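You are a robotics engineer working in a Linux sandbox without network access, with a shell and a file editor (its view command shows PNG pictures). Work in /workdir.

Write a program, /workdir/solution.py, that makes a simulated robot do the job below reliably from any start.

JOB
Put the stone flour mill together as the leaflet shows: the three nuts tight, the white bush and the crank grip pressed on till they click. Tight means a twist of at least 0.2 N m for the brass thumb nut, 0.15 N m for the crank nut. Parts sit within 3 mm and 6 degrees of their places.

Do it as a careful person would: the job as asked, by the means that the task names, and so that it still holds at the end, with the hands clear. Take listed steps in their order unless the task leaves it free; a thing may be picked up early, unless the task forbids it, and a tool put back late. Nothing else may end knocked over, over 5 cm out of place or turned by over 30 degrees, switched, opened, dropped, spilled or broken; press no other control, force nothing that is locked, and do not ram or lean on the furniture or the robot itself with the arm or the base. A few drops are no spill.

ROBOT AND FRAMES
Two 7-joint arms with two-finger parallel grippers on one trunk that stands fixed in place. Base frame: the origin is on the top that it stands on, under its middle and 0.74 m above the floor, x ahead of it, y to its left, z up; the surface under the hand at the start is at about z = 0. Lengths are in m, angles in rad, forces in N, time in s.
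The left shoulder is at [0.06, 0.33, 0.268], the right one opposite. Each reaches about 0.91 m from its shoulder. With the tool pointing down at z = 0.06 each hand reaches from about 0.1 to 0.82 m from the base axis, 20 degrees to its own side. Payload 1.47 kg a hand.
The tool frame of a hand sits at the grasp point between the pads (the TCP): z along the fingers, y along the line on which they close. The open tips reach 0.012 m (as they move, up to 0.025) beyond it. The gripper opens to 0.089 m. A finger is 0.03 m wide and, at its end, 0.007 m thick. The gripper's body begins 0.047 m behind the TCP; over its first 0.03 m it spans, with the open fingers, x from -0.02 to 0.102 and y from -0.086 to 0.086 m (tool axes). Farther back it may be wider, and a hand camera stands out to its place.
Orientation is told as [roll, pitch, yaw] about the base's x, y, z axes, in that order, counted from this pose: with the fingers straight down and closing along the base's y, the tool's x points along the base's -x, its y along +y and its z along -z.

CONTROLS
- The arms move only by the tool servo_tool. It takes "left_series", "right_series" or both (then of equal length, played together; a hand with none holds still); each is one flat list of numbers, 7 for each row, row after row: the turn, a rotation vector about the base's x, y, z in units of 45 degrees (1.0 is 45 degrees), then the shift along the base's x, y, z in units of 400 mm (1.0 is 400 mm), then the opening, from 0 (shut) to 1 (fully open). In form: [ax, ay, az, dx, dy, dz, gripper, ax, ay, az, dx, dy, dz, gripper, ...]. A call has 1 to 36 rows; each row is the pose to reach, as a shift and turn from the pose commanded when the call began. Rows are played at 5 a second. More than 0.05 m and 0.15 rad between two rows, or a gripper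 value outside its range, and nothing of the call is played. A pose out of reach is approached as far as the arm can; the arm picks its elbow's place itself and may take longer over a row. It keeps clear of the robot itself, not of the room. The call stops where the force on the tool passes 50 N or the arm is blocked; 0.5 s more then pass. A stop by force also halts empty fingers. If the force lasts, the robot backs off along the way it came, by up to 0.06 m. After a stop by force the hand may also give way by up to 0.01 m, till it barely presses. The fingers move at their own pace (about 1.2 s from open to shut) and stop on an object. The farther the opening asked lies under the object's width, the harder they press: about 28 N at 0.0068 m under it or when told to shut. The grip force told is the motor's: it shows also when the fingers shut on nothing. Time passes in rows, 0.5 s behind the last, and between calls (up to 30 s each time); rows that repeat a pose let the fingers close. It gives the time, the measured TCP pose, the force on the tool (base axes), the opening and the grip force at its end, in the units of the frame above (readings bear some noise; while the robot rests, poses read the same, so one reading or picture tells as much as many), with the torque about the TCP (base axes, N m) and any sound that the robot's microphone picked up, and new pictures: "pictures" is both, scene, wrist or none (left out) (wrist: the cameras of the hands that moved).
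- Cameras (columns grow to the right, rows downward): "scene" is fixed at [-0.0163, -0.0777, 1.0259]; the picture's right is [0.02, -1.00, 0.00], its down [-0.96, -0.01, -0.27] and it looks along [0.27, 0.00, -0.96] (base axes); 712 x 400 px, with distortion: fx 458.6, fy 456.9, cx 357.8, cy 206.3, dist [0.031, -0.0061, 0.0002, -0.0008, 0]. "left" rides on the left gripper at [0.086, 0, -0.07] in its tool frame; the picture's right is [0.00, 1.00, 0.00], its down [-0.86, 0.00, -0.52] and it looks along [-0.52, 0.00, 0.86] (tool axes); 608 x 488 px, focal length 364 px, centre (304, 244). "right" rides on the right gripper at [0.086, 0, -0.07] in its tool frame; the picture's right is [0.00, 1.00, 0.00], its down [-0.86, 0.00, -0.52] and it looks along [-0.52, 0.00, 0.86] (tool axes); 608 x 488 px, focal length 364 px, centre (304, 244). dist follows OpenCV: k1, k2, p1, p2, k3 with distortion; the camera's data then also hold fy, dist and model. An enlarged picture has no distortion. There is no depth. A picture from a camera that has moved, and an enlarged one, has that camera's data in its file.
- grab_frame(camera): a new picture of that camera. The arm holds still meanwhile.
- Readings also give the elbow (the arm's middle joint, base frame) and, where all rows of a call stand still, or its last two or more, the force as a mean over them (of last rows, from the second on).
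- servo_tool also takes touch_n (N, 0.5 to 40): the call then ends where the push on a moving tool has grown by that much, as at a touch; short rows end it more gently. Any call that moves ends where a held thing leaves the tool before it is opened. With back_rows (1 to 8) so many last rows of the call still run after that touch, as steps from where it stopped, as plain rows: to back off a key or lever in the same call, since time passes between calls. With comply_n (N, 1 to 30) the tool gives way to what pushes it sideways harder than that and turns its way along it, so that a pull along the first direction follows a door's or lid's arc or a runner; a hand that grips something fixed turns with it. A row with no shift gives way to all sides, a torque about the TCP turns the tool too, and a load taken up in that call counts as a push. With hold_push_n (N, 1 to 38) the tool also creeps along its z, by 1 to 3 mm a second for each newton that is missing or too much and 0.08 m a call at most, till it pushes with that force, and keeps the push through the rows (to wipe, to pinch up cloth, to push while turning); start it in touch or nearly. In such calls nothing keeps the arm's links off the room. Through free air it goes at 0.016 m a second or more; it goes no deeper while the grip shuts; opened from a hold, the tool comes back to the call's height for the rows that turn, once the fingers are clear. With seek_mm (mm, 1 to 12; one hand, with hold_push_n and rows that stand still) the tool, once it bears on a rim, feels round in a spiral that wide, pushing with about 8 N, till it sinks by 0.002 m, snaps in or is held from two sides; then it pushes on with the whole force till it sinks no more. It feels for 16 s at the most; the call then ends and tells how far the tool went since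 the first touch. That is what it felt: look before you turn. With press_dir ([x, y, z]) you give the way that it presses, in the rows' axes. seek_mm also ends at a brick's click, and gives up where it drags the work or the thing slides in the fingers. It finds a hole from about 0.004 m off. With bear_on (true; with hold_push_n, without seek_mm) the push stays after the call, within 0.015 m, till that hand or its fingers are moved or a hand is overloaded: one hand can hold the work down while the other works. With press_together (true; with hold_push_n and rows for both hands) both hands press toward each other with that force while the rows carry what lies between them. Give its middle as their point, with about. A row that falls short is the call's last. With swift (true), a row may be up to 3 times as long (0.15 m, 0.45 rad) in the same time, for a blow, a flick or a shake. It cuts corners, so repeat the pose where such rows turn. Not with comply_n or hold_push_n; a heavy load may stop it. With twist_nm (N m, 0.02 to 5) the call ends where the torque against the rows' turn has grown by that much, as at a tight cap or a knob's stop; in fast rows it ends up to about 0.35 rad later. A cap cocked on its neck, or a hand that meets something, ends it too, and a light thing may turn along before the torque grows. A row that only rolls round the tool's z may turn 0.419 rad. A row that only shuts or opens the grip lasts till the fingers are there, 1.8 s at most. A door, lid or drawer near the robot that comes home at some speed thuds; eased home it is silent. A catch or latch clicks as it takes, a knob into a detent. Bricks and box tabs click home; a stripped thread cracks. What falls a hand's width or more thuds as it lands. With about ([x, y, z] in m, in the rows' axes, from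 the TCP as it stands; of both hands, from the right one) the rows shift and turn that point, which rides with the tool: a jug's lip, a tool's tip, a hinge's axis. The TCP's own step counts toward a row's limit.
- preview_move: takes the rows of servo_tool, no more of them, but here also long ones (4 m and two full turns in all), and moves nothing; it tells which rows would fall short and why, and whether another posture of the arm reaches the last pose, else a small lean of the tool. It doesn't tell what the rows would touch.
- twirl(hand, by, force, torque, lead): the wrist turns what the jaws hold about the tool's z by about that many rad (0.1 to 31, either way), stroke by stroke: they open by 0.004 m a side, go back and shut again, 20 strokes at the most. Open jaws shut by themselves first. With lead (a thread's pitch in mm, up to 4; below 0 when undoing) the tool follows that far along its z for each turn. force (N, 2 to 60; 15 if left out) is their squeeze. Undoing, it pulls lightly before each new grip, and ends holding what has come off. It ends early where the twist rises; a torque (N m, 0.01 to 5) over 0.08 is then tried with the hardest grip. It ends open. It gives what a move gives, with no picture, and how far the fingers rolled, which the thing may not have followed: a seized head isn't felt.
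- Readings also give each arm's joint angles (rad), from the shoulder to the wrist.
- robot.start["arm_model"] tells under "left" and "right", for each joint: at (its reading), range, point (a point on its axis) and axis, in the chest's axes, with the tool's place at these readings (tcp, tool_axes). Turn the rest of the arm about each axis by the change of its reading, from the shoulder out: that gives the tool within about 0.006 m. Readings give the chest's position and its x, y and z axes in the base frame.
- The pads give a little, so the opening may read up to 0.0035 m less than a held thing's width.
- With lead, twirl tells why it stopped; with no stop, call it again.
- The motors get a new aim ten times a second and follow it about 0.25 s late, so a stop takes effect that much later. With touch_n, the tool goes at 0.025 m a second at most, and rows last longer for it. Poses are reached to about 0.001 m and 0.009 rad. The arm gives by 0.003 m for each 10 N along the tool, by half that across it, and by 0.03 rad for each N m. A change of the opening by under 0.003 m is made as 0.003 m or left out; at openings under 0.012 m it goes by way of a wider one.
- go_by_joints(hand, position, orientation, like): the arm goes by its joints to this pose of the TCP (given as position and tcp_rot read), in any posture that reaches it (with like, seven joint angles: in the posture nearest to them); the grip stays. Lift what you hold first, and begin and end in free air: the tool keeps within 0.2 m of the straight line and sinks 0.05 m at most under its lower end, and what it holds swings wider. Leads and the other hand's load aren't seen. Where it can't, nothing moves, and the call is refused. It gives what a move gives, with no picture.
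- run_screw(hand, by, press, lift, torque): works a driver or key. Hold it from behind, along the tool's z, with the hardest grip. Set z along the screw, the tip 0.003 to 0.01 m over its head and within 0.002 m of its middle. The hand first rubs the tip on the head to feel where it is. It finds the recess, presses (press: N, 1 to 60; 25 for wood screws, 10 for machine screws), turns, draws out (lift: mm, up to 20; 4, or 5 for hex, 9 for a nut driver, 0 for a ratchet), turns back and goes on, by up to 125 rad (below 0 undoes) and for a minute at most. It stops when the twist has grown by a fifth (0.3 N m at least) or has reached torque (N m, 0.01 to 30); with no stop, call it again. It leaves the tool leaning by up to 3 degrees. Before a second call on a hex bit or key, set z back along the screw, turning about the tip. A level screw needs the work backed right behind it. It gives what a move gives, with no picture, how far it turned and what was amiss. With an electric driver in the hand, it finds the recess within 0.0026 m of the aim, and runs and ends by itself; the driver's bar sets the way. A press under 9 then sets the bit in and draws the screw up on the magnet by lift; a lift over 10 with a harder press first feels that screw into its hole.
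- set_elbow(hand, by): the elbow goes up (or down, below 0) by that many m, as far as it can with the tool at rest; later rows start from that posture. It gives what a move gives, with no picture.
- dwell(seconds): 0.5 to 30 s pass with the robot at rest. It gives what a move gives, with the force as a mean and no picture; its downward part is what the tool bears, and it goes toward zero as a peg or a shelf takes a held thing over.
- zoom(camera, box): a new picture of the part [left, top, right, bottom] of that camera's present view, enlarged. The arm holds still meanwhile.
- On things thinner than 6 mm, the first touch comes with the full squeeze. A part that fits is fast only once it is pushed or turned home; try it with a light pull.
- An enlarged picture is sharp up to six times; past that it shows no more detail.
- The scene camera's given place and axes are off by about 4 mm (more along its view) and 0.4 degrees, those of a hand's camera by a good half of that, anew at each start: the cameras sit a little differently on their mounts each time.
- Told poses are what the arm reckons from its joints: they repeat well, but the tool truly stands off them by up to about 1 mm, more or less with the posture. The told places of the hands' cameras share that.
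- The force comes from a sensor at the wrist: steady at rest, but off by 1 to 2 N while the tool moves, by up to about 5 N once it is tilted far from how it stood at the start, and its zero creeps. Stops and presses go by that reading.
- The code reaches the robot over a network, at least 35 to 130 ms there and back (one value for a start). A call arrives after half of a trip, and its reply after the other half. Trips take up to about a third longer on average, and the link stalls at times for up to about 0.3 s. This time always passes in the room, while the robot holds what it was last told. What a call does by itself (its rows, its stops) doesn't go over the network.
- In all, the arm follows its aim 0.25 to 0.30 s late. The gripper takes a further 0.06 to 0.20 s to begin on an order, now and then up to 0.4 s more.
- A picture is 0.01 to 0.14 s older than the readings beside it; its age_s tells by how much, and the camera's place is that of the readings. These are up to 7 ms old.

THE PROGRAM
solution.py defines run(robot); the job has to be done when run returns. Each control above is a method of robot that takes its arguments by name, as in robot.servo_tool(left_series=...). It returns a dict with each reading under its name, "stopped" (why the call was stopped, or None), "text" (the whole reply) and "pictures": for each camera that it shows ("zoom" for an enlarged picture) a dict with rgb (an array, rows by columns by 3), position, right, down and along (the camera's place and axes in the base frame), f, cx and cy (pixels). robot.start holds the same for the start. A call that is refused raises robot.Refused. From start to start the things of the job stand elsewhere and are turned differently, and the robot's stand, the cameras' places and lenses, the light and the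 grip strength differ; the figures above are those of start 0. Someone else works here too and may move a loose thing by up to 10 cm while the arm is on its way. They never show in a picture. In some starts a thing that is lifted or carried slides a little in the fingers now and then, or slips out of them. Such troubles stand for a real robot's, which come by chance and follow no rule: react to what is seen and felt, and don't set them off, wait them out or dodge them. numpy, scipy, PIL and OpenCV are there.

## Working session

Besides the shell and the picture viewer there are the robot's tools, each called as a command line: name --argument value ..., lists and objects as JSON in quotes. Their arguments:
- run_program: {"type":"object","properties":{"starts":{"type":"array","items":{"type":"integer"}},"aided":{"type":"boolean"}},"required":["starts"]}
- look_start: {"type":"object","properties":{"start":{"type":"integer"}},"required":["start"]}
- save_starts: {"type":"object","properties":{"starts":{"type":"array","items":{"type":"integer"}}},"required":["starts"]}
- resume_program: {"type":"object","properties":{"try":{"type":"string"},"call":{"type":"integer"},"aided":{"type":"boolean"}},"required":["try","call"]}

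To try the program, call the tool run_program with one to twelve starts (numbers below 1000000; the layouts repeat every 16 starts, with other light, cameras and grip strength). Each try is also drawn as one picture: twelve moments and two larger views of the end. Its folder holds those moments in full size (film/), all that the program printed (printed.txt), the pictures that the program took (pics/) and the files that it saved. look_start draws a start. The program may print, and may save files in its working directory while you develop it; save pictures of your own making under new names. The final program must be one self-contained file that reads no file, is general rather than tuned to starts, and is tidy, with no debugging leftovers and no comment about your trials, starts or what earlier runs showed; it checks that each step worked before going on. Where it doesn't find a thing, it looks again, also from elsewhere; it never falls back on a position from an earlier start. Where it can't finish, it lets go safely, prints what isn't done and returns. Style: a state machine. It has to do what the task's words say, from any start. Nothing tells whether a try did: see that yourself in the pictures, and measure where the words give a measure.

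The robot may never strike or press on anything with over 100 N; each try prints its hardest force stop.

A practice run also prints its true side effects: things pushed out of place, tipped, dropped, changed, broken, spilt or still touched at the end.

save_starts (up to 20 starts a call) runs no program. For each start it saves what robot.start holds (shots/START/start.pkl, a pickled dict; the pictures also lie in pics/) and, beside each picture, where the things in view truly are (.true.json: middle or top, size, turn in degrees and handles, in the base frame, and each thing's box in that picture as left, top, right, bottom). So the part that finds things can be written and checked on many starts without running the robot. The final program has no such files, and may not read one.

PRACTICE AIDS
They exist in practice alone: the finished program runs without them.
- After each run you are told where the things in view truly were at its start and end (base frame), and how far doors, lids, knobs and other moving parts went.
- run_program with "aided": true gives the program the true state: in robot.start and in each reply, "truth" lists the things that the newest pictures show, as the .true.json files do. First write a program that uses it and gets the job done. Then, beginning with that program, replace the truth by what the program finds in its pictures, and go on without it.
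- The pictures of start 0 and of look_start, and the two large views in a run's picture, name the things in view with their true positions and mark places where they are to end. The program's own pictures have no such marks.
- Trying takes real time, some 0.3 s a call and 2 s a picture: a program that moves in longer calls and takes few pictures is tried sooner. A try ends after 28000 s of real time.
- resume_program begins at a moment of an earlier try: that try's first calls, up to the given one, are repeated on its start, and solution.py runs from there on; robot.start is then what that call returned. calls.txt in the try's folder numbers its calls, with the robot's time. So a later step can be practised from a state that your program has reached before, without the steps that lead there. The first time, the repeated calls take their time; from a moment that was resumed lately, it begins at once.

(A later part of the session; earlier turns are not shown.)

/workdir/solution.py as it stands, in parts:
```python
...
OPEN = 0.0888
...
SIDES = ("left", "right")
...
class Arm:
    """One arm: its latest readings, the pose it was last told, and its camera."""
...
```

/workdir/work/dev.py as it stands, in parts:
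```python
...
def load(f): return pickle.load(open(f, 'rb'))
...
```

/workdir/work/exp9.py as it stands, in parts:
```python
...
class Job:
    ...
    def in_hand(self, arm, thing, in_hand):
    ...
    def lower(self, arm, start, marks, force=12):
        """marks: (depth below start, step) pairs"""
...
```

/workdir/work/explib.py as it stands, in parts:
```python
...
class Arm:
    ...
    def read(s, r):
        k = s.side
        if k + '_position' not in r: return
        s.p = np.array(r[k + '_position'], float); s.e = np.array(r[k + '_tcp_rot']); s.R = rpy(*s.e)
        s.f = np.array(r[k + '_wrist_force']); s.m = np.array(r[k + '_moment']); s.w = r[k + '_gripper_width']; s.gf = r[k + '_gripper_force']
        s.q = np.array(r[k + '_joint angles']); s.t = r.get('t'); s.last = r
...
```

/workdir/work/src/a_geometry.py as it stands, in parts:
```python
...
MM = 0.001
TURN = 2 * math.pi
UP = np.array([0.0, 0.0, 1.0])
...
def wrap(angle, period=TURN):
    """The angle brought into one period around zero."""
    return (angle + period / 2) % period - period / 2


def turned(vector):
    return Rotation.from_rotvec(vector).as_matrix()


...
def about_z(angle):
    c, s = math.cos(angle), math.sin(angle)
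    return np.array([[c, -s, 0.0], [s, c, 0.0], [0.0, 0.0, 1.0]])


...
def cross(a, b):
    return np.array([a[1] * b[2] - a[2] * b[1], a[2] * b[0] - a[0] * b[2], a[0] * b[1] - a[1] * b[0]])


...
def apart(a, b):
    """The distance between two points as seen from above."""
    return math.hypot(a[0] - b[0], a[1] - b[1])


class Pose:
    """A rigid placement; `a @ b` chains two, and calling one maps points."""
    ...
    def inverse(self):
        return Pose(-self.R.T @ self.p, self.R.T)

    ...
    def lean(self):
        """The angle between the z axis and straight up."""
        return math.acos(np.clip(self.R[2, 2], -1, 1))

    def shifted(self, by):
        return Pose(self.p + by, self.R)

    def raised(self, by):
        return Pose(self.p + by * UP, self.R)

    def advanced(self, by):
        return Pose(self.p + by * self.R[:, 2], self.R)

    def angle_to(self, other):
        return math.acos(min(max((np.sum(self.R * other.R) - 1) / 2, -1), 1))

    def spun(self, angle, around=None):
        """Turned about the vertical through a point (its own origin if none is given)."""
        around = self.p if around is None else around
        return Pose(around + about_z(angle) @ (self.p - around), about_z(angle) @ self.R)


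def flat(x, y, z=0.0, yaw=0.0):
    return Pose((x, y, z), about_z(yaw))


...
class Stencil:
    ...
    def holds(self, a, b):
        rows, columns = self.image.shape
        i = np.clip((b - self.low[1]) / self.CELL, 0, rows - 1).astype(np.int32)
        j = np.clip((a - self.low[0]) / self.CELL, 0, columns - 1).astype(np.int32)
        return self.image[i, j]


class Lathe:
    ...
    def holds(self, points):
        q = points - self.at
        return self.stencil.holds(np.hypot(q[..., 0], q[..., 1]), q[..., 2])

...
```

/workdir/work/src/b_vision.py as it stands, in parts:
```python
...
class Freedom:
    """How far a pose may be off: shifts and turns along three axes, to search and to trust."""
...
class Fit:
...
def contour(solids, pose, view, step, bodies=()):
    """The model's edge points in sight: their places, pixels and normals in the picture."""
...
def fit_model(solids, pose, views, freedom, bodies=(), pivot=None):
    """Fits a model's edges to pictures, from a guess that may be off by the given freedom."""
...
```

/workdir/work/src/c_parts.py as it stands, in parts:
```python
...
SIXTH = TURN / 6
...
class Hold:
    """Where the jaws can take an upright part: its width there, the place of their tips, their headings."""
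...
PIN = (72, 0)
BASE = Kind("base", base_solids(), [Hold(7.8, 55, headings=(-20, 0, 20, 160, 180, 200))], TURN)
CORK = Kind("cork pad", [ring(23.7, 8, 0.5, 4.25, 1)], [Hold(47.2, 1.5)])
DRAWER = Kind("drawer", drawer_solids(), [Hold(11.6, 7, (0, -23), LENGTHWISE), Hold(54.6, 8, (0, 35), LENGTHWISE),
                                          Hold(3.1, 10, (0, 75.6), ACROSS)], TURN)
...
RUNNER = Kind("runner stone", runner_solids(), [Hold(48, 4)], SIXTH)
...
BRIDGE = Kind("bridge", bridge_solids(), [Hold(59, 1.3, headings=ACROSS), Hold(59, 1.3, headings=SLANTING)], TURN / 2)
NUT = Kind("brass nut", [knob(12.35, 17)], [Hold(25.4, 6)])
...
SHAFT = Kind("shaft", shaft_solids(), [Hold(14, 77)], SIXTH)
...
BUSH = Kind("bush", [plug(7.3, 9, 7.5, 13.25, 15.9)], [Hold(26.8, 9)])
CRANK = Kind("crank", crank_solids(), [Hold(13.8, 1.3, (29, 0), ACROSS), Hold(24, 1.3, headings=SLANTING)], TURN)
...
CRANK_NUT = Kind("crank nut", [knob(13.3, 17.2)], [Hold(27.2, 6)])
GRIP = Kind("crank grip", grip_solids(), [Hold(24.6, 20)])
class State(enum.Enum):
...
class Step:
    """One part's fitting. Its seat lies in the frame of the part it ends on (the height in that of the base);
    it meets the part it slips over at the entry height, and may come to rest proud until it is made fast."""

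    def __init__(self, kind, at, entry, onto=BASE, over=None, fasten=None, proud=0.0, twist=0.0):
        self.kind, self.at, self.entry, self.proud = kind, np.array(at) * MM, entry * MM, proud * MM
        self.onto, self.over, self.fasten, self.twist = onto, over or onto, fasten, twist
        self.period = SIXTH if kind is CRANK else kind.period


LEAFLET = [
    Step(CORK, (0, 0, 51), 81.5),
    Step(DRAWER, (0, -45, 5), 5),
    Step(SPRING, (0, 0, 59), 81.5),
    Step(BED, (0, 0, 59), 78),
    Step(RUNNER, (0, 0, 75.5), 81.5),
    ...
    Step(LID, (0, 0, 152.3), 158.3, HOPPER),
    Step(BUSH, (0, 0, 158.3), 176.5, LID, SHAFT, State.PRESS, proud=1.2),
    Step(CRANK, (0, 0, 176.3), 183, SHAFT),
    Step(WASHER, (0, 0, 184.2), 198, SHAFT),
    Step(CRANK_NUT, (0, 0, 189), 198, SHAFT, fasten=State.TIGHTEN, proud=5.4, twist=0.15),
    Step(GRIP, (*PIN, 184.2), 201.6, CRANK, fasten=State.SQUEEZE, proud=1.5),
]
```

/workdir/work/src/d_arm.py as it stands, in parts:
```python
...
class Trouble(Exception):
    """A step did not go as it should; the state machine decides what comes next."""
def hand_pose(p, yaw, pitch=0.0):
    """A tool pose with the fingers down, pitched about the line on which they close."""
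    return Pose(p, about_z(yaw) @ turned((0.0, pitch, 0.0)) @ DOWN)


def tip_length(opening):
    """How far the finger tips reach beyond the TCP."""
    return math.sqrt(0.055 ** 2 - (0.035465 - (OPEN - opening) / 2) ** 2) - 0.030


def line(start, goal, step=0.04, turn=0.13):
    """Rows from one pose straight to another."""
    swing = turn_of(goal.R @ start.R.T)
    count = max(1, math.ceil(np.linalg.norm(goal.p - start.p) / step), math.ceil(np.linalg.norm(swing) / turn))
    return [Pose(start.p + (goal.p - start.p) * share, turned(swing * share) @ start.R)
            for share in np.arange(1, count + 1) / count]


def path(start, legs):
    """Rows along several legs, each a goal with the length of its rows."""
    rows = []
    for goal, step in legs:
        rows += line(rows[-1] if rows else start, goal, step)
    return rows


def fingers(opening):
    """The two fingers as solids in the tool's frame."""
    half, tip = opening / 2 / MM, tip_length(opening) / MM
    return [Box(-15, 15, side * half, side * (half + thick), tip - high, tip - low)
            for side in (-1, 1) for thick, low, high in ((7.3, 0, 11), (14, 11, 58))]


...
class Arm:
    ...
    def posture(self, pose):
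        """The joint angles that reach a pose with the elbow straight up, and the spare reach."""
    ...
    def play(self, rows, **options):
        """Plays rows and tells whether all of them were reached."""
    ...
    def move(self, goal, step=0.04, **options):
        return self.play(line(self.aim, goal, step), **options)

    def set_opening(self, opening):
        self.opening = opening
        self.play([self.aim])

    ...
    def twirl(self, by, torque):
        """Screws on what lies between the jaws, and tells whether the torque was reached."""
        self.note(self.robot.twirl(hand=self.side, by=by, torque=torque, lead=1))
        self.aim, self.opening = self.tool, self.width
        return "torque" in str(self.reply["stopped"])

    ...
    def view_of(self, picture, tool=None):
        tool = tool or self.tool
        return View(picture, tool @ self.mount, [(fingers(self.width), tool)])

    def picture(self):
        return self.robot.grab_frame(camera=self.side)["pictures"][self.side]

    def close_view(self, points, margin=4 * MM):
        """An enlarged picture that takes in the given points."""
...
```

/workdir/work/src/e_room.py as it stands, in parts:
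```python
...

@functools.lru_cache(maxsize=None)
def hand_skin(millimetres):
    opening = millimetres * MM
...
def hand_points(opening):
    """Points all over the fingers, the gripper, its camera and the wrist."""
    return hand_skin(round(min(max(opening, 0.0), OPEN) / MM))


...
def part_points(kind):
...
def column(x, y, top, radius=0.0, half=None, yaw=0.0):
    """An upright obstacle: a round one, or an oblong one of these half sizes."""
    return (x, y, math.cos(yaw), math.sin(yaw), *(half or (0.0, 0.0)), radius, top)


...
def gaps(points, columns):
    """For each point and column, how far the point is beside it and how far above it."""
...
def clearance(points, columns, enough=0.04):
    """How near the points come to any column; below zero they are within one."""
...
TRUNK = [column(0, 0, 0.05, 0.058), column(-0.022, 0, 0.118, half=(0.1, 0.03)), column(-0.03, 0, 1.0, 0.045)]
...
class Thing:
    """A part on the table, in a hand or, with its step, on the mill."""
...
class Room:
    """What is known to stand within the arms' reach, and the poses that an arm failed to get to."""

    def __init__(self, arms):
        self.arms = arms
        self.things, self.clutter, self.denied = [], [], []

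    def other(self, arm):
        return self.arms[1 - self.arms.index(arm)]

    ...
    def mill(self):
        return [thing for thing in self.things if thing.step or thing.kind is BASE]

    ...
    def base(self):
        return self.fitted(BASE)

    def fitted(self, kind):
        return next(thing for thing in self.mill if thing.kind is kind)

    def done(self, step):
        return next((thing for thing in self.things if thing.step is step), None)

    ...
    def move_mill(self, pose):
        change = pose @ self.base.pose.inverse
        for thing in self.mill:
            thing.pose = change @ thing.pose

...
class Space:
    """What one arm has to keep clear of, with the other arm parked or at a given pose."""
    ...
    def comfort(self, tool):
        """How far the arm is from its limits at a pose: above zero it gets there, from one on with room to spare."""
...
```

```bash
cd /workdir/work; grep -h -i "twirl" ../runs/019_start0/printed.txt | cut -c1-260 | head -12
sed -i 's/Hold(7.8, 55, headings=(-20, 0, 20, 160, 180, 200))/Hold(7.8, 55, headings=ACROSS + SLANTING)/' src/c_parts.py
python3 - <<'E'
s=open('src/c_parts.py').read()
s=s.replace('''    it meets the part it slips over at the entry height, and may come to rest proud until it is made fast."""

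    def __init__(self, kind, at, entry, onto=BASE, over=None, fasten=None, proud=0.0, twist=0.0):
        self.kind, self.at, self.entry, self.proud = kind, np.array(at) * MM, entry * MM, proud * MM
        self.onto, self.over, self.fasten, self.twist = onto, over or onto, fasten, twist
''','''    it meets the part it slips over at the entry height, is set with so much push (N),
    and may rest proud of its seat until it is made fast."""

    def __init__(self, kind, at, entry, onto=BASE, over=None, push=12.0, fasten=None, proud=0.0, twist=0.0):
        self.kind, self.at, self.entry, self.proud = kind, np.array(at) * MM, entry * MM, proud * MM
        self.onto, self.over, self.push, self.fasten, self.twist = onto, over or onto, push, fasten, twist
''')
s=s.replace("Step(DRAWER, (0, -45, 5), 5),","Step(DRAWER, (0, -45, 5), 5, push=6),")
s=s.replace("LID, SHAFT, State.PRESS, proud=1.2)","LID, SHAFT, fasten=State.PRESS, proud=1.2)")
s=s.replace("Step(CRANK, (0, 0, 176.3), 183, SHAFT),","Step(CRANK, (0, 0, 176.3), 183, SHAFT, push=5),")
s=s.replace("201.6, CRANK, fasten","201.6, CRANK, push=2.5, fasten")
open('src/c_parts.py','w').write(s)
s=open('src/e_room.py').read()
s=s.replace('''        self.things, self.clutter, self.denied = [], [], []
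''','''        self.things, self.clutter, self.denied = [], [], []
        self.floor = np.zeros((0, 3))
''').replace('''    """What is known to stand within the arms' reach, and the poses that an arm failed to get to."""''',
'''    """What is known to stand within the arms' reach, the spots seen to be table,
    and the poses that an arm failed to get to."""''')
open('src/e_room.py','w').write(s)
E
cat > src/g_plan.py <<'E'


# ---------------------------------------------------------------- planning

DRAWER_RUN = 0.086
STAND_OFF = 0.06


@dataclass
class Errand:
    """One trip with one part. The grasp is the tool's pose in the part's frame; the rest is how the part
    will lie when it is put on the table."""
    thing: Thing
    arm: Arm
    hold: Hold
    grasp: Pose
    rest: Pose
    ease: float
    merit: float
    goal: Pose = None
    step: Step = None

    def to(self, goal, ease, step=None):
        wind = [self.arm.posture(pose @ self.grasp)[0][6] for pose in (self.thing.pose, goal)] if ease > 0 else (0, 0)
        return Errand(self.thing, self.arm, self.hold, self.grasp, self.rest, min(self.ease, ease),
                      self.merit + 0.3 * ease - 0.02 * abs(wind[1] - wind[0]), goal, step)

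    @property
    def rank(self):
        return self.ease > 0, self.ease + self.merit

    @functools.cached_property
    def laden(self):
        return np.vstack([hand_points(self.hold.opening), self.grasp.inverse(part_points(self.thing.kind))])


def best(errands):
    return max(errands, key=lambda errand: errand.rank, default=None)


def feasible(errand):
    return errand is not None and errand.ease > 0


def grasp_pose(spot, hold, heading, pitch=0.0):
    """The tool with its tips at a spot; when it is pitched, with their lower corner there."""
    corner = np.sign(pitch) * np.array([10 * MM, 0.0, -0.5 * MM])
    return hand_pose(spot, heading, pitch) @ Pose(corner - (0.0, 0.0, tip_length(hold.width)))


def resting(kind, R):
    """A part in this attitude on the table, with its middle over the origin."""
    return Pose((*-(R @ kind.middle)[:2], -(part_points(kind) @ R[2]).min()), R)


def grasps(thing, any_way):
    """The ways to take a part: the hold, the grasp, its pitch, and how the part will then be put down."""
    kind, axis, hold = thing.kind, thing.pose.R[:, 2], thing.kind.holds[0]
    upright = resting(kind, np.eye(3))
    if axis[2] > 0.9:
        for hold in kind.holds if any_way else [hold]:
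            for heading, pitch in itertools.product(hold.headings, (0, 0.2, -0.2, 0.4, -0.4) if any_way else (0,)):
                yield hold, grasp_pose(hold.spot, hold, heading, pitch), pitch, upright
    elif any_way and axis[2] > -0.7:
        x, y, z = thing.pose((*hold.spot[:2], max(hold.spot[2], 0.65 * kind.height)))
        heading = math.atan2(axis[1], axis[0])
        for turn, pitch in ((0, 0.9), (0, 1.05), (math.pi, -0.6)):
            tool = grasp_pose((x, y, max(z - 10 * MM, MM)), hold, heading + turn, pitch)
            yield hold, thing.pose.inverse @ tool, 0.0, upright
    elif any_way:
        x, y, z = thing.pose((*hold.spot[:2], kind.height))
        for heading in hold.headings:
            tool = grasp_pose((x, y, z + MM), hold, thing.pose.yaw + heading, 0.9)
            on_side = turned(-math.pi / 2 * tool.R[:, 1]) @ thing.pose.R
            yield hold, thing.pose.inverse @ tool, 0.0, resting(kind, on_side)


def spins(pose, period):
    return [pose.spun(angle) for angle in np.arange(0, TURN - 0.01, period or TURN / 24)]


def drawn_out(pose, by):
    return pose.shifted(-by * pose.R[:, 1])


class Planner:
    """Chooses hands, grasps and places so that every move is within reach and clear."""

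    def __init__(self, room):
        self.room = room
        self.site = None
        self.busy = None

    def spaces(self, without):
        return {arm: Space(self.room, arm, without) for arm in self.room.arms}

    def picks(self, thing, spaces, any_way):
        picks = []
        for hold, grasp, pitch, rest in grasps(thing, any_way):
            tool, points = thing.pose @ grasp, hand_points(hold.opening)
            if any_way and clearance(tool(points[points[:, 2] < -0.035]), thing.columns) < 2 * MM:
                continue
            for arm, space in spaces.items():
                ease = space.ease(tool, points)
                merit = 0.3 * ease - abs(pitch) - 0.2 * thing.kind.holds.index(hold) + 0.15 * (arm is self.busy)
                picks.append(Errand(thing, arm, hold, grasp, rest, ease, merit))
        return sorted(picks, key=lambda pick: pick.rank, reverse=True)

    @staticmethod
    def placing(space, pick, goal, step):
        """The ease of putting a part at its goal."""
        if step is None:
            return space.ease(goal @ pick.grasp, pick.laden)
        ease = space.ease(goal @ pick.grasp, hand_points(pick.hold.opening), max(step.entry - step.at[2], 0.03) + 0.02)
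        if step.kind is DRAWER:
            ease = min(ease, space.ease(drawn_out(goal, DRAWER_RUN + 0.012) @ pick.grasp, pick.laden))
        return ease

    def direct(self, thing, goals, step, without=()):
        """The best single trip of a part to one of the goals."""
        spaces, known, errands = self.spaces((thing, *without)), {}, []
        picks = [pick for pick in self.picks(thing, spaces, step is None) if pick.ease > 0]
        for arm in self.room.arms:
            for pick, goal in itertools.product([pick for pick in picks if pick.arm is arm][:12], goals):
                tool = goal @ pick.grasp
                key = (arm, *np.round([*tool.p, *tool.R[:, 0]], 3))
                if key not in known:
                    known[key] = self.placing(spaces[arm], pick, goal, step)
                errands.append(pick.to(goal, known[key], step))
        return best(errands)

    def blocker(self, errand):
        """The loose part that is most in the way of an errand."""
        points = [(errand.thing.pose @ errand.grasp)(hand_points(errand.hold.opening))]
        if errand.goal:
            runs = (0.0, DRAWER_RUN + 0.012) if errand.step and errand.step.kind is DRAWER else (0.0,)
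            points += [(drawn_out(errand.goal, run) @ errand.grasp)(errand.laden) for run in runs]
        return min((thing for thing in self.room.loose if thing is not errand.thing),
                   key=lambda thing: min(clearance(some, thing.columns, 0.2) for some in points))

    def free_spots(self, thing):
        """Spots with room for a part and the fingers, off the base's site and the drawer's way; nearest first."""
        site, floor = self.site or self.room.base.pose, self.room.floor
        front = 0.05 if self.room.done(LEAFLET[1]) else 0.15
        columns = [*TRUNK, *self.room.clutter, *map(foot_of, self.room.arms),
                   column(*site((0, -front / 2, 0))[:2], 1, half=(0.085, 0.055 + front / 2), yaw=site.yaw),
                   *(piece for other in self.room.things if other is not thing for piece in other.columns)]
        spare = gaps(floor, columns)[0].min(axis=1) - apart(thing.kind.low, thing.kind.high) / 2.5
        cost = sum(np.linalg.norm(floor - place * (1, 1, 0), axis=1) for place in (thing.middle, site.p))
        spots = []
        for i in np.argsort(cost - 4 * np.minimum(spare, 0.04)):
            if spare[i] > 0.016 and all(apart(floor[i], spot) > 0.035 for spot in spots):
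                spots.append(floor[i])
        return spots

    def put_away(self, picks, spaces, suits=lambda errand: True):
        """A trip to the nearest free spot that suits, with one of these grasps."""
        for spot in self.free_spots(picks[0].thing)[:80]:
            errands = []
            for pick, turn in itertools.product(picks, np.arange(12) * TURN / 12):
                goal = flat(*spot, turn) @ pick.rest
                errands.append(pick.to(goal, self.placing(spaces[pick.arm], pick, goal, None)))
            for errand in sorted(errands, key=lambda errand: errand.rank, reverse=True)[:3]:
                if errand.ease >= min(0.5, picks[-1].ease) and suits(errand):
                    return errand
        return None

    def aside(self, thing, suits=lambda errand: True, waiting=()):
        """Moves a part to a free spot or, if it is hemmed in, its neighbour first."""
        spaces = self.spaces((thing,))
        picks = [pick for pick in self.picks(thing, spaces, True) if pick.ease > 0]
        if picks:
            few = [pick for arm in spaces for pick in [pick for pick in picks if pick.arm is arm][:2]]
            return self.put_away(sorted(few, key=lambda pick: -pick.ease), spaces, suits)
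        pick = best(self.picks(thing, self.spaces((thing, *self.room.loose)), True))
        if feasible(pick) and thing not in waiting:
            return self.aside(self.blocker(pick), waiting=(*waiting, thing))
        return None

    def toward(self, thing, goals, step):
        """The next trip that gets a part nearer to one of the goals."""
        errand = self.direct(thing, goals, step)
        if feasible(errand):
            return errand
        errand = self.direct(thing, goals, step, self.room.loose)
        if feasible(errand):
            return self.aside(self.blocker(errand))

        def suits(trip):
            then = self.direct(Thing(thing.kind, trip.goal), goals, step, (thing, *self.room.loose))
            return trip.rest.lean > 0.1 or (feasible(then) and then.ease > 0.2)

        return self.aside(thing, suits)

    def errand_for(self, step):
        room = self.room
        if not room.done(LEAFLET[0]) and self.workable(room.base.pose) <= 0:
            if self.site is None or self.workable(self.site) <= 0:
                self.site = self.better_site()
            return self.site and self.toward(room.base, [self.site], None)
        self.site = None
        goals = spins(room.seat(step), step.period)
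        if step.kind is CRANK:
            eases = [self.clamp(goal, CRANK.height, room.fitted(SHAFT))[0] for goal in goals]
            goals = [goal for goal, ease in zip(goals, eases) if ease >= min(0.8, max(eases))]
        things = sorted((thing for thing in room.loose if thing.kind is step.kind),
                        key=lambda thing: apart(thing.pose.p, goals[0].p))
        return next(filter(None, (self.toward(thing, goals, step) for thing in things)), None)

    def over(self, spot, hold, turns, without, arms=None, other_tool=None):
        """The ease, arm and pose with which a hand best works at a spot from above, making these turns."""
        choices = []
        for arm in arms or self.room.arms:
            space, points = Space(self.room, arm, without, other_tool), hand_points(hold.opening)
            tools = [grasp_pose(spot, hold, heading) for heading in hold.headings]
            eases = np.array([space.ease(tool, points) for tool in tools])
            steps = range(round(min(turns) * 24 / TURN), round(max(turns) * 24 / TURN) + 1)
            eases = np.min([np.roll(eases, -k) for k in steps], axis=0)
            choices.append((eases.max() * (1.1 if arm is self.busy else 1.0), arm, tools[eases.argmax()]))
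        return max(choices, key=lambda choice: choice[0])

    def clamp(self, crank, width, *without, nut=True):
        """The ease, arm and pose with which a level hand best closes over the crank's end and leaves room
        for the other hand at the nut; and that hand's pose."""
        centre, points, choices = crank((*np.multiply(PIN, MM), width / 2)), hand_points(width + 0.018), []
        for arm in self.room.arms:
            space = Space(self.room, arm, without)
            for slant, side in itertools.product(np.radians(range(-90, 91, 15)), (UP, -UP)):
                way = -about_z(crank.yaw + slant)[:, 0]
                tool = Pose(centre, np.column_stack([cross(side, way), side, way])).advanced(0.011 - tip_length(width))
                ease = min(space.ease(tool, points, 0.0), space.ease(tool.advanced(-STAND_OFF), points))
                choices.append((ease - 0.05 * abs(slant), arm, tool, None))
        choices.sort(key=lambda choice: -choice[0])
        if nut:
            hold, few = CRANK_NUT.holds[0], choices[:4]
            spot = np.append(crank.p[:2], LEAFLET[-2].at[2]) + hold.spot
            partners = [self.over(spot, hold, (-1, 1), without, [self.room.other(arm)], tool) for _, arm, tool, _ in few]
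            choices = [(min(choice[0], ease), *choice[1:3], tool) for choice, (ease, _, tool) in zip(few, partners)]
        return max(choices, key=lambda choice: choice[0])

    def workable(self, site):
        """The least ease of the steps that need the most room, with the base at a site and loose parts gone."""
        trial = Room(self.room.arms)
        trial.clutter, trial.things = self.room.clutter, [Thing(BASE, site)]
        planner = Planner(trial)
        spaces, eases = planner.spaces(()), []
        for step in LEAFLET:
            thing = Thing(step.kind, trial.seat(step, BASE))
            hold = step.kind.holds[0]
            if step.kind in (DRAWER, BRIDGE):
                eases.append(max(self.placing(space, Errand(thing, arm, hold, grasp, Pose(), 1, 0), thing.pose, step)
                                 for arm, space in spaces.items() for _, grasp, _, _ in grasps(thing, False)))
            elif step.kind is NUT:
                eases.append(planner.over(thing.pose(hold.spot), hold, (-1, 1), ())[0])
            elif step.kind is CRANK and min(eases) > 0:
                clamps = (planner.clamp(goal, CRANK.height)[0] for goal in spins(thing.pose, SIXTH))
                eases.append(next((ease for ease in clamps if ease > 0.3), -1.0))
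        return min(eases)

    def better_site(self):
        """A workable site near the middle of the table, with few parts in the way."""
        room, sites = self.room, []
        outline = part_points(BASE) * (1.2, 1.3, 0)
        outline = np.vstack([outline, outline * (0.4, 1, 0) - (0, 0.11, 0)])[::4]
        fixed = TRUNK + room.clutter
        for spot in room.floor[np.linalg.norm(room.floor - (0.3, 0.0, 0.0), axis=1) < 0.12][::3]:
            for site in spins(flat(*spot), TURN / 12):
                if clearance(site(outline), fixed) > 0.01:
                    in_way = sum(clearance(site(outline), thing.columns) < 0.005 for thing in room.loose)
                    sites.append((in_way + 5 * apart(spot, (0.3, 0.0)), site))
        sites.sort(key=lambda pair: pair[0])
        return next((site for _, site in sites[:25] if self.workable(site) > 0.5), None)
E
cat > src/h_job.py <<'E'


# ---------------------------------------------------------------- the state machine

SEEN = 0.33
PATIENCE = 9


def hover_over(tool, thing):
    return tool.raised(max(0.03, thing.top + 0.055 - tool.p[2]))


class Job:
    """Each state is a method that does its work and returns the next state."""

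    def __init__(self, robot):
        self.robot = robot
        self.arms = [Arm(robot, side) for side in SIDES]
        self.room = Room(self.arms)
        self.planner = Planner(self.room)
        self.step = self.errand = self.sought = self.first_sight = None
        self.setbacks = collections.Counter()
        self.finished = False

    def run(self, state=State.SURVEY):
        while state:
            try:
                state = getattr(self, state.name.lower())()
            except (Trouble, self.robot.Refused) as trouble:
                self.note_setback(f"could not {state.value}: {trouble}")
                state = {State.RECOVER: State.LEAVE, State.LEAVE: None}.get(state, State.RECOVER)

    def note_setback(self, text):
        print(f"{self.step.kind.name if self.step else 'mill'}: {text}")
        self.setbacks[self.step] += 1

    @property
    def worn_out(self):
        return self.setbacks[self.step] > PATIENCE

    # -- moving

    def travel(self, arm, goal):
        """Takes a hand and its load to a pose in free air."""
        if np.linalg.norm(goal.p - arm.aim.p) < 0.045 and goal.angle_to(arm.aim) < 0.3:
            there = arm.move(goal, 0.02)
        else:
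            points = hand_points(max(arm.width, arm.opening))
            if arm.load:
                points = np.vstack([points, arm.in_hand(part_points(arm.load.kind))])
            route = Space(self.room, arm, (arm.load,), self.room.other(arm).aim).route(goal, points)
            there = route and self.follow(arm, *route, goal)
        if not there:
            if not arm.reply["stopped"]:
                self.room.denied.append((arm, goal))
            raise Trouble(f"the {arm.side} hand did not get there")

    @staticmethod
    def follow(arm, rise, swings, goal):
        def reach(pose):
            return np.linalg.norm(pose.p - arm.aim.p) < 2 * MM or arm.move(pose)

        return reach(rise) and all(map(arm.swing_to, swings)) and reach(goal)

    def park(self, arm):
        if apart(arm.tool.p, arm.parking.p) > 0.02:
            self.travel(arm, arm.parking)

    def take_over(self, arm):
        self.park(self.room.other(arm))
        self.planner.busy = arm

    @staticmethod
    def descend(arm, tool, opening):
        """Comes down to a pose with the jaws at an opening, ready to stop at a touch."""
        arm.opening = opening
        legs = [(tool.raised(0.02), 0.02), (tool, 5 * MM)]
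        arm.play([arm.aim] + path(arm.aim, legs), touch_n=8)
        if np.linalg.norm(arm.tool.p - tool.p) > 2.5 * MM:
            raise Trouble("something is in the fingers' way")

    @staticmethod
    def let_go(arm, thing, opening):
        """Opens the jaws and rises to where the camera has the part in view."""
        arm.load, arm.opening = None, opening
        arm.play([arm.aim] + path(arm.aim, [(arm.aim.raised(0.01), 0.01), (hover_over(arm.aim, thing), 0.025)]))

    # -- looking

    def measure(self, arm, thing, search, view=None):
        """Fits a part that rests on something to a close picture."""
        turns = (0,)
        if thing.kind.period or 0.3 < thing.pose.lean < 2.8:
            turns = np.radians((-8, -4, 0, 4, 8) if search > 5 * MM else (-3, 0, 3))
        freedom = Freedom((search, search, 0), (5 * MM, 5 * MM, 0, 0, 0, 0.1 if len(turns) > 1 else 0),
                          [(0, 0, turn) for turn in turns])
        view = view or arm.close_view(thing.corners, search + 2 * MM)
        return fit_model(thing.kind.solids, thing.pose, [view], freedom, self.room.bodies(thing))

    def sight(self, arm, thing, search):
        """Looks at a part, notes where it is, and tells whether it was there."""
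        fit = self.measure(arm, thing, search)
        if fit.share < SEEN or fit.count < 40:
            return False
        if thing.kind is BASE:
            self.room.move_mill(fit.pose)
        else:
            thing.pose = fit.pose
        return True

    @staticmethod
    def measure_load(arm, view, guess, search=0.0):
        """Fits the held part, free to have slid and swung between the pads; the pose is in the tool's frame."""
        kind = arm.load.kind
        turns = [(0, turn, 0) for turn in (np.linspace(-0.3, 0.3, 7) if search else (0,))]
        freedom = Freedom((search, 0, search), (3 * MM, 0.5 * MM, 3 * MM, 0.003, 0.1, 0.05 if kind.period else 0),
                          turns, arm.tool.R)
        fit = fit_model(kind.solids, arm.tool @ guess, [view], freedom)
        return Fit(arm.tool.inverse @ fit.pose, fit.share, fit.count)

    def mind_load(self, arm):
        """Sees whether the held part still sits as it was taken, and notes it if it has slid."""
        if arm.width < self.errand.hold.width - 3 * MM:
            raise Trouble("it is no longer held")
        first, kind = self.first_sight, arm.load.kind
        view = arm.close_view(arm.load.corners, 8 * MM)
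        fit = self.measure_load(arm, view, first.pose)
        if fit.share < 0.85 * first.share:
            wide = self.measure_load(arm, view, first.pose, 8 * MM)
            fit = wide if wide.share > 1.15 * fit.share else fit
        if fit.share < 0.15:
            raise Trouble("it can't be made out in the fingers")
        if np.linalg.norm(fit.pose(kind.middle) - first.pose(kind.middle)) > MM or fit.pose.angle_to(first.pose) > 0.04:
            arm.in_hand = fit.pose @ first.pose.inverse @ arm.in_hand
            arm.load.pose, self.first_sight = arm.tool @ arm.in_hand, fit

    def lookout(self, arm, above, mate):
        """The pose next to this one from which the held part hides least of its mate."""
        space, choices = Space(self.room, arm), []
        for back, side in itertools.product((0, 0.015, 0.03, 0.045), (0, -0.025, 0.025)):
            tool = above.shifted(above.R @ (-back, side, 0))
            bodies = [(arm.load.kind.solids, tool @ arm.in_hand), *self.room.bodies(mate)]
            if space.comfort(tool) > 0 or back == side == 0:
                count = len(contour(mate.kind.solids, mate.pose, arm.view_of(arm.lens, tool), 3 * MM, bodies)[0])
                choices.append(((count + 20) * (1 - 5 * math.hypot(back, side)), tool))
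        return max(choices, key=lambda choice: choice[0])[1]

    def goal(self, mate):
        """The errand's goal on the mill as that has last been seen."""
        seat, period = self.room.seat(self.step, mate), self.step.period
        turn = wrap(self.errand.goal.yaw - seat.yaw)
        return seat.spun(turn - wrap(turn, period) if period else turn)

    # -- the states

    def choose(self):
        for self.step in LEAFLET:
            thing = self.room.done(self.step)
            if thing and (thing.fast or not self.step.fasten):
                continue
            if self.worn_out:
                return State.LEAVE
            if thing:
                return self.step.fasten
            self.errand = self.planner.errand_for(self.step)
            if not self.errand:
                self.note_setback("found no way to bring it")
                return State.SURVEY
            return State.LOCATE
        self.step = None
        return State.LEAVE if self.worn_out else State.FINISH

    def locate(self):
        errand = self.errand
        arm, thing, before = errand.arm, errand.thing, errand.thing.pose
        self.take_over(arm)
        self.travel(arm, hover_over(thing.pose @ errand.grasp, thing))
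        if not self.sight(arm, thing, 12 * MM):
            self.sought = thing
            return State.SEARCH
        moved = apart(before(thing.kind.middle), thing.middle) > 5 * MM or before.angle_to(thing.pose) > 0.1
        return State.CHOOSE if moved else State.GRASP

    def grasp(self):
        errand = self.errand
        arm, thing, hold = errand.arm, errand.thing, errand.hold
        self.descend(arm, thing.pose @ errand.grasp, hold.opening)
        arm.set_opening(0.0)
        if abs(arm.width - hold.width) > 2.5 * MM:
            raise Trouble(f"the jaws closed to {arm.width / MM:.0f} mm")
        view = arm.close_view(thing.corners, 8 * MM)
        fit = self.measure(arm, thing, 2 * MM, view)
        arm.load, arm.in_hand = thing, arm.tool.inverse @ (fit.pose if fit.share > SEEN else thing.pose)
        self.first_sight = self.measure_load(arm, view, arm.in_hand)
        if not arm.move(arm.aim.raised(0.035), 0.012):
            raise Trouble("it did not come along")
        return State.ALIGN if errand.step else State.SET_DOWN

    def set_down(self):
        errand = self.errand
        arm, thing, goal = errand.arm, errand.thing, errand.goal
        self.travel(arm, goal.raised(0.03) @ arm.in_hand.inverse)
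        if not self.worn_out:
            self.mind_load(arm)
        legs = [(goal.raised(0.01), 5 * MM), (goal.raised(-0.006), 1.2 * MM)]
        arm.play(path(arm.aim, [(pose @ arm.in_hand.inverse, step) for pose, step in legs]), touch_n=5)
        thing.pose = goal
        self.let_go(arm, thing, errand.hold.opening)
        if self.sight(arm, thing, 6 * MM) or self.worn_out:
            return State.CHOOSE
        self.sought = thing
        return State.SEARCH

    def align(self):
        room, step, arm = self.room, self.step, self.errand.arm
        goal = self.goal(step.over)
        if step.kind is DRAWER:
            self.travel(arm, drawn_out(goal, DRAWER_RUN + 0.01).raised(0.012) @ arm.in_hand.inverse)
        else:
            above = goal.raised(self.over_mill(goal) - goal.p[2]) @ arm.in_hand.inverse
            self.travel(arm, self.lookout(arm, above, room.fitted(step.over)))
        self.mind_load(arm)
        if not self.sight(arm, room.base, 8 * MM):
            self.sought = room.base
            return State.SEARCH
        for mate in dict.fromkeys((step.onto, step.over)):
            if mate not in (BASE, RUNNER):
                self.sight(arm, room.fitted(mate), 4 * MM)
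        return State.SLIDE if step.kind is DRAWER else State.INSERT

    def over_mill(self, goal):
        """The height at which the held part passes over all of the mill."""
        return max(thing.top for thing in self.room.mill) + 0.012

    def insert(self):
        step, arm = self.step, self.errand.arm
        start, end = self.goal(step.over), self.goal(step.onto)
        gentle = step.push < 8

        def tool(pose, height):
            return pose.raised(height - pose.p[2]) @ arm.in_hand.inverse

        def short():
            return arm.load.pose.p[2] - end.p[2]

        rest = end.p[2]
        legs = [(tool(start, self.over_mill(start)), 0.02), (tool(start, step.entry + 3 * MM), 5 * MM)]
        if step.entry > rest + 0.01:
            legs += [(tool(start, step.entry - 4 * MM), MM), (tool(end, rest + 5 * MM), 5 * MM)]
        last = (tool(end, rest + (0.5 * MM if step.kind is GRIP else -4 * MM)), MM)
        arm.play(path(arm.aim, [*legs, last]), touch_n=step.push)
        if short() > 1.8 * MM and not gentle and self.setbacks[step]:
            arm.play([arm.aim] * 3, hold_push_n=9, seek_mm=3)
            arm.move(arm.aim.raised(-max(short(), 0) - 4 * MM), 2 * MM, touch_n=step.push)
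        if short() <= 1.8 * MM:
            return State.CHECK
        self.note_setback(f"it stuck {short() / MM:.0f} mm over its seat")
        arm.move(arm.aim.raised(self.over_mill(start) - arm.load.pose.p[2]), 0.01)
        return State.ALIGN if self.setbacks[step] % 3 else State.RECOVER

    def slide(self):
        arm, end = self.errand.arm, self.goal(BASE)
        marks = ((DRAWER_RUN, 5 * MM), (0.068, 1.5 * MM), (0.004, 5 * MM), (-0.004, MM))
        legs = [(drawn_out(end, out) @ arm.in_hand.inverse, step) for out, step in marks]
        arm.play(path(arm.aim, legs), touch_n=self.step.push)
        short = (end.p - arm.load.pose.p) @ end.R[:, 1]
        if short <= 1.8 * MM:
            return State.CHECK
        self.note_setback(f"it stuck {short / MM:.0f} mm before its place")
        arm.move(arm.aim.shifted((short - DRAWER_RUN - 0.01) * end.R[:, 1]), 0.01)
        return State.ALIGN if self.setbacks[self.step] % 3 else State.RECOVER

    def check(self):
        room, step, errand = self.room, self.step, self.errand
        arm, thing = errand.arm, errand.thing
        thing.pose = self.goal(step.onto)
        self.let_go(arm, thing, errand.hold.opening)
        seen = self.sight(arm, thing, 5 * MM)
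        if seen and apart(thing.pose.p, room.seat(step).p) > 2.5 * MM:
            self.sight(arm, room.base, 8 * MM)
        if seen and apart(thing.pose.p, room.seat(step).p) < 3 * MM:
            thing.step = step
            print(f"{step.kind.name}: in place")
            return State.CHOOSE
        self.note_setback("it does not sit in its place")
        self.sought = thing
        return State.CHOOSE if seen else State.SEARCH

    def come_over(self, arm, thing, tool):
        """Takes a hand over a part on the mill, and returns its working pose as set right by a close look."""
        before = thing.pose.p
        self.travel(arm, hover_over(tool, thing))
        if not (self.sight(arm, self.room.base, 8 * MM) and self.sight(arm, thing, 5 * MM)):
            raise Trouble(f"the {thing.kind.name} is not where it was")
        return tool.shifted(thing.pose.p - before)

    def clamp_crank(self, width, nut):
        """Closes a level hand over and under the crank's end; returns that arm and the other hand's pose."""
        crank = self.room.fitted(CRANK)
        own = [thing for thing in self.room.mill if thing.kind in (CRANK, GRIP, CRANK_NUT)]
        ease, arm, tool, partner = self.planner.clamp(crank.pose, width, *own, nut=nut)
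        if ease <= 0:
            raise Trouble("no hand gets at the crank")
        self.take_over(arm)
        arm.set_opening(width + 0.018)
        self.travel(arm, tool.advanced(-STAND_OFF))
        if not arm.move(tool, 5 * MM, touch_n=8):
            raise Trouble("something is in the fingers' way")
        arm.set_opening(0.0)
        if abs(arm.width - width) > 3 * MM:
            raise Trouble(f"the jaws closed to {arm.width / MM:.0f} mm")
        return arm, partner

    @staticmethod
    def withdraw(arm):
        """Opens the jaws a little and backs away along the fingers."""
        arm.opening = min(arm.width + 0.018, OPEN)
        arm.play([arm.aim] + line(arm.aim, arm.aim.advanced(-STAND_OFF), 0.012))

    def tighten(self):
        step, nut, holder = self.step, self.room.done(self.step), None
        hold = nut.kind.holds[0]
        if nut.kind is CRANK_NUT:
            holder, tool = self.clamp_crank(CRANK.height, True)
            arm = self.room.other(holder)
            tool = grasp_pose(nut.pose(hold.spot), hold, tool.yaw)
        else:
            _, arm, tool = self.planner.over(nut.pose(hold.spot), hold, (-1, 1), (nut,))
            self.take_over(arm)
        tool = self.come_over(arm, nut, tool)
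        self.descend(arm, tool, hold.opening)
        tight = False
        for _ in range(6):
            tight = arm.twirl(31, step.twist + 0.1)
            if arm.reply["stopped"]:
                break
            arm.move(Pose(arm.aim.p, tool.R))
        nut.pose = nut.pose.raised(step.at[2] - nut.pose.p[2])
        self.let_go(arm, nut, hold.opening)
        before = nut.pose
        down = self.sight(arm, nut, 5 * MM) and apart(nut.pose.p, before.p) < 2 * MM
        if holder:
            self.withdraw(holder)
        if not (tight and down):
            nut.pose = before.raised(step.proud / 2)
            raise Trouble("it did not come down tight")
        nut.fast = True
        print(f"{nut.kind.name}: tight")
        return State.CHOOSE

    def press(self):
        bush, astride = self.room.done(self.step), Hold(18, 0)
        _, arm, tool = self.planner.over(bush.pose((0, 0, BUSH.height)), astride, (0,), self.room.mill)
        self.take_over(arm)
        tool = self.come_over(arm, bush, tool)
        self.descend(arm, tool.raised(4 * MM), astride.width)
        arm.move(tool.raised(-3 * MM), MM, touch_n=2)
        bush.fast = arm.lean(30)
        arm.move(hover_over(arm.aim, bush), 0.02)
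        if not bush.fast:
            raise Trouble("it did not click")
        bush.pose = bush.pose.raised(-self.step.proud)
        print("bush: clicked home")
        return State.CHOOSE

    def squeeze(self):
        grip = self.room.done(self.step)
        width = grip.top - self.room.fitted(CRANK).pose.p[2]
        arm, _ = self.clamp_crank(width, False)
        grip.fast = arm.clicked
        self.withdraw(arm)
        if not grip.fast:
            raise Trouble("it did not click")
        print("crank grip: clicked home")
        return State.CHOOSE

    def finish(self):
        room = self.room
        nut, crank, hold = room.fitted(CRANK_NUT), room.fitted(CRANK), CRANK_NUT.holds[0]
        turn = wrap(room.base.pose.yaw - crank.pose.yaw)
        _, arm, tool = self.planner.over(nut.pose(hold.spot), hold, (0, turn), room.mill)
        self.take_over(arm)
        tool = self.come_over(arm, nut, tool)
        self.sight(arm, crank, 6 * MM)
        turn = turn + wrap(room.base.pose.yaw - crank.pose.yaw - turn)
        if abs(turn) > math.radians(1.5):
            self.descend(arm, tool, hold.opening)
            arm.set_opening(0.0)
            past = math.copysign(0.1, turn) if abs(turn) > 0.2 else 0.0
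            arm.play([tool.spun(angle) for angle in np.linspace(0, turn + past, 3 + int(abs(turn) / 0.1))]
                     + [tool.spun(turn)], twist_nm=0.1)
            for thing in (crank, room.fitted(GRIP)):
                thing.pose = thing.pose.spun(wrap(arm.tool.yaw - tool.yaw), nut.pose.p)
            self.let_go(arm, nut, hold.opening)
            self.setbacks[None] += 3
            return State.CHOOSE
        self.finished = True
        return State.LEAVE

    def recover(self):
        for arm in self.arms:
            if arm.load and arm.width < self.errand.hold.width - 3 * MM:
                self.sought, arm.load = arm.load, None
                return State.SEARCH
            if arm.load:
                pick = Errand(arm.load, arm, self.errand.hold, arm.in_hand.inverse, self.errand.rest, 1.0, 0.0)
                self.errand = self.planner.put_away([pick], self.planner.spaces((arm.load,)))
                if not self.errand:
                    raise Trouble("there is no free spot")
                return State.SET_DOWN
        for arm in sorted(self.arms, key=lambda arm: arm.tool.R[2, 2]):
            if arm.tool.p[2] < 0.3:
                self.withdraw(arm)
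        return State.CHOOSE

    def leave(self):
        for arm in self.arms:
            self.park(arm)
        for step in LEAFLET:
            thing = self.room.done(step)
            if not thing:
                print(f"not done: the {step.kind.name} is not fitted")
            elif step.fasten and not thing.fast:
                print(f"not done: the {step.kind.name} is not made fast")
        return None
E
cat > src/z_run.py <<'E'


def run(robot):
    Job(robot).run()
E
python3 -c "from dev import *"
```

```text
   twirl t 365.6 at [ 54.36  -0.76 111.42] q7 2.70 F [ 0.4 -0.3 -0.1] M [0.04 0.06 0.  ] w 38.4 ['fingers rolled: 18.675', 'strokes: 7']
   twirl t 428.0 at [ 54.61  -0.11 108.12] q7 2.72 F [ 0.4 -0.1 -0.3] M [0.02 0.06 0.  ] w 38.4 ['fingers rolled: 15.708', 'strokes: 6']
   twirl t 462.6 at [ 54.12  -0.76 106.9 ] q7 0.20 F [ 0.2 -0.5 -0.1] M [0.07 0.02 0.01] w 38.8 ['fingers rolled: 3.56', 'strokes: 4', 'stopped: the twist at the wrist rose to the torque asked for']
```

```bash
cd /workdir/work; python3 - <<'E'
s=open('src/e_room.py').read()
s=s.replace('''@functools.lru_cache(maxsize=None)
def part_points''','''def swept_points(opening):
    """The same for a hand that turns all the way round."""
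    points = hand_points(opening)
    return np.vstack([points[i % 7::7] @ about_z(i * TURN / 16) for i in range(16)])


@functools.lru_cache(maxsize=None)
def part_points''')
open('src/e_room.py','w').write(s)
s=open('src/g_plan.py').read()
s=s.replace('''    def over(self, spot, hold, turns, without, arms=None, other_tool=None):
        """The ease, arm and pose with which a hand best works at a spot from above, making these turns."""
        choices = []
        for arm in arms or self.room.arms:
            space, points = Space(self.room, arm, without, other_tool), hand_points(hold.opening)
            tools = [grasp_pose(spot, hold, heading) for heading in hold.headings]
            eases = np.array([space.ease(tool, points) for tool in tools])
            steps = range(round(min(turns) * 24 / TURN), round(max(turns) * 24 / TURN) + 1)
            eases = np.min([np.roll(eases, -k) for k in steps], axis=0)
            choices.append((eases.max() * (1.1 if arm is self.busy else 1.0), arm, tools[eases.argmax()]))
        return max(choices, key=lambda choice: choice[0])
''','''    def over(self, spot, hold, without, turn=0.0, arms=None, other_tool=None):
        """The ease, arm and pose with which a hand best works at a spot from above, free to turn by so much."""
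        choices = []
        for arm in arms or self.room.arms:
            space = Space(self.room, arm, without, other_tool)
            tool = grasp_pose(spot, hold, 0.0)
            tool = tool.spun(-arm.sign * arm.posture(tool)[0][6] - turn / 2)
            ease = space.ease(tool, swept_points(hold.opening))
            choices.append((ease * (1.1 if arm is self.busy else 1.0), arm, tool))
        return max(choices, key=lambda choice: choice[0])
''')
s=s.replace("self.over(spot, hold, (-1, 1), without, [self.room.other(arm)], tool)","self.over(spot, hold, without, 0.0, [self.room.other(arm)], tool)")
s=s.replace("planner.over(thing.pose(hold.spot), hold, (-1, 1), ())","planner.over(thing.pose(hold.spot), hold, ())")
open('src/g_plan.py','w').write(s)
s=open('src/h_job.py').read()
s=s.replace("hold, (-1, 1), (nut,))","hold, (nut,))").replace("astride, (0,), self.room.mill)","astride, self.room.mill)").replace("hold, (0, turn), room.mill)","hold, room.mill, turn)")
open('src/h_job.py','w').write(s)
E
python3 - <<'E'
from dev import *
class R: start=start(0)
for side in SIDES:
    a=Arm(R,side); t=hand_pose((.3,0,.2),0.3); q=a.posture(t)[0][6]; print(side,q,a.posture(t.spun(-a.sign*q))[0][6],a.posture(t.spun(a.sign*q))[0][6])
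E
```

```text
left -1.8999888953424784 -5.551115123125783e-17 2.48320751649463
right -2.4999888953424785 1.665334536937735e-16 1.2832075164946297
```

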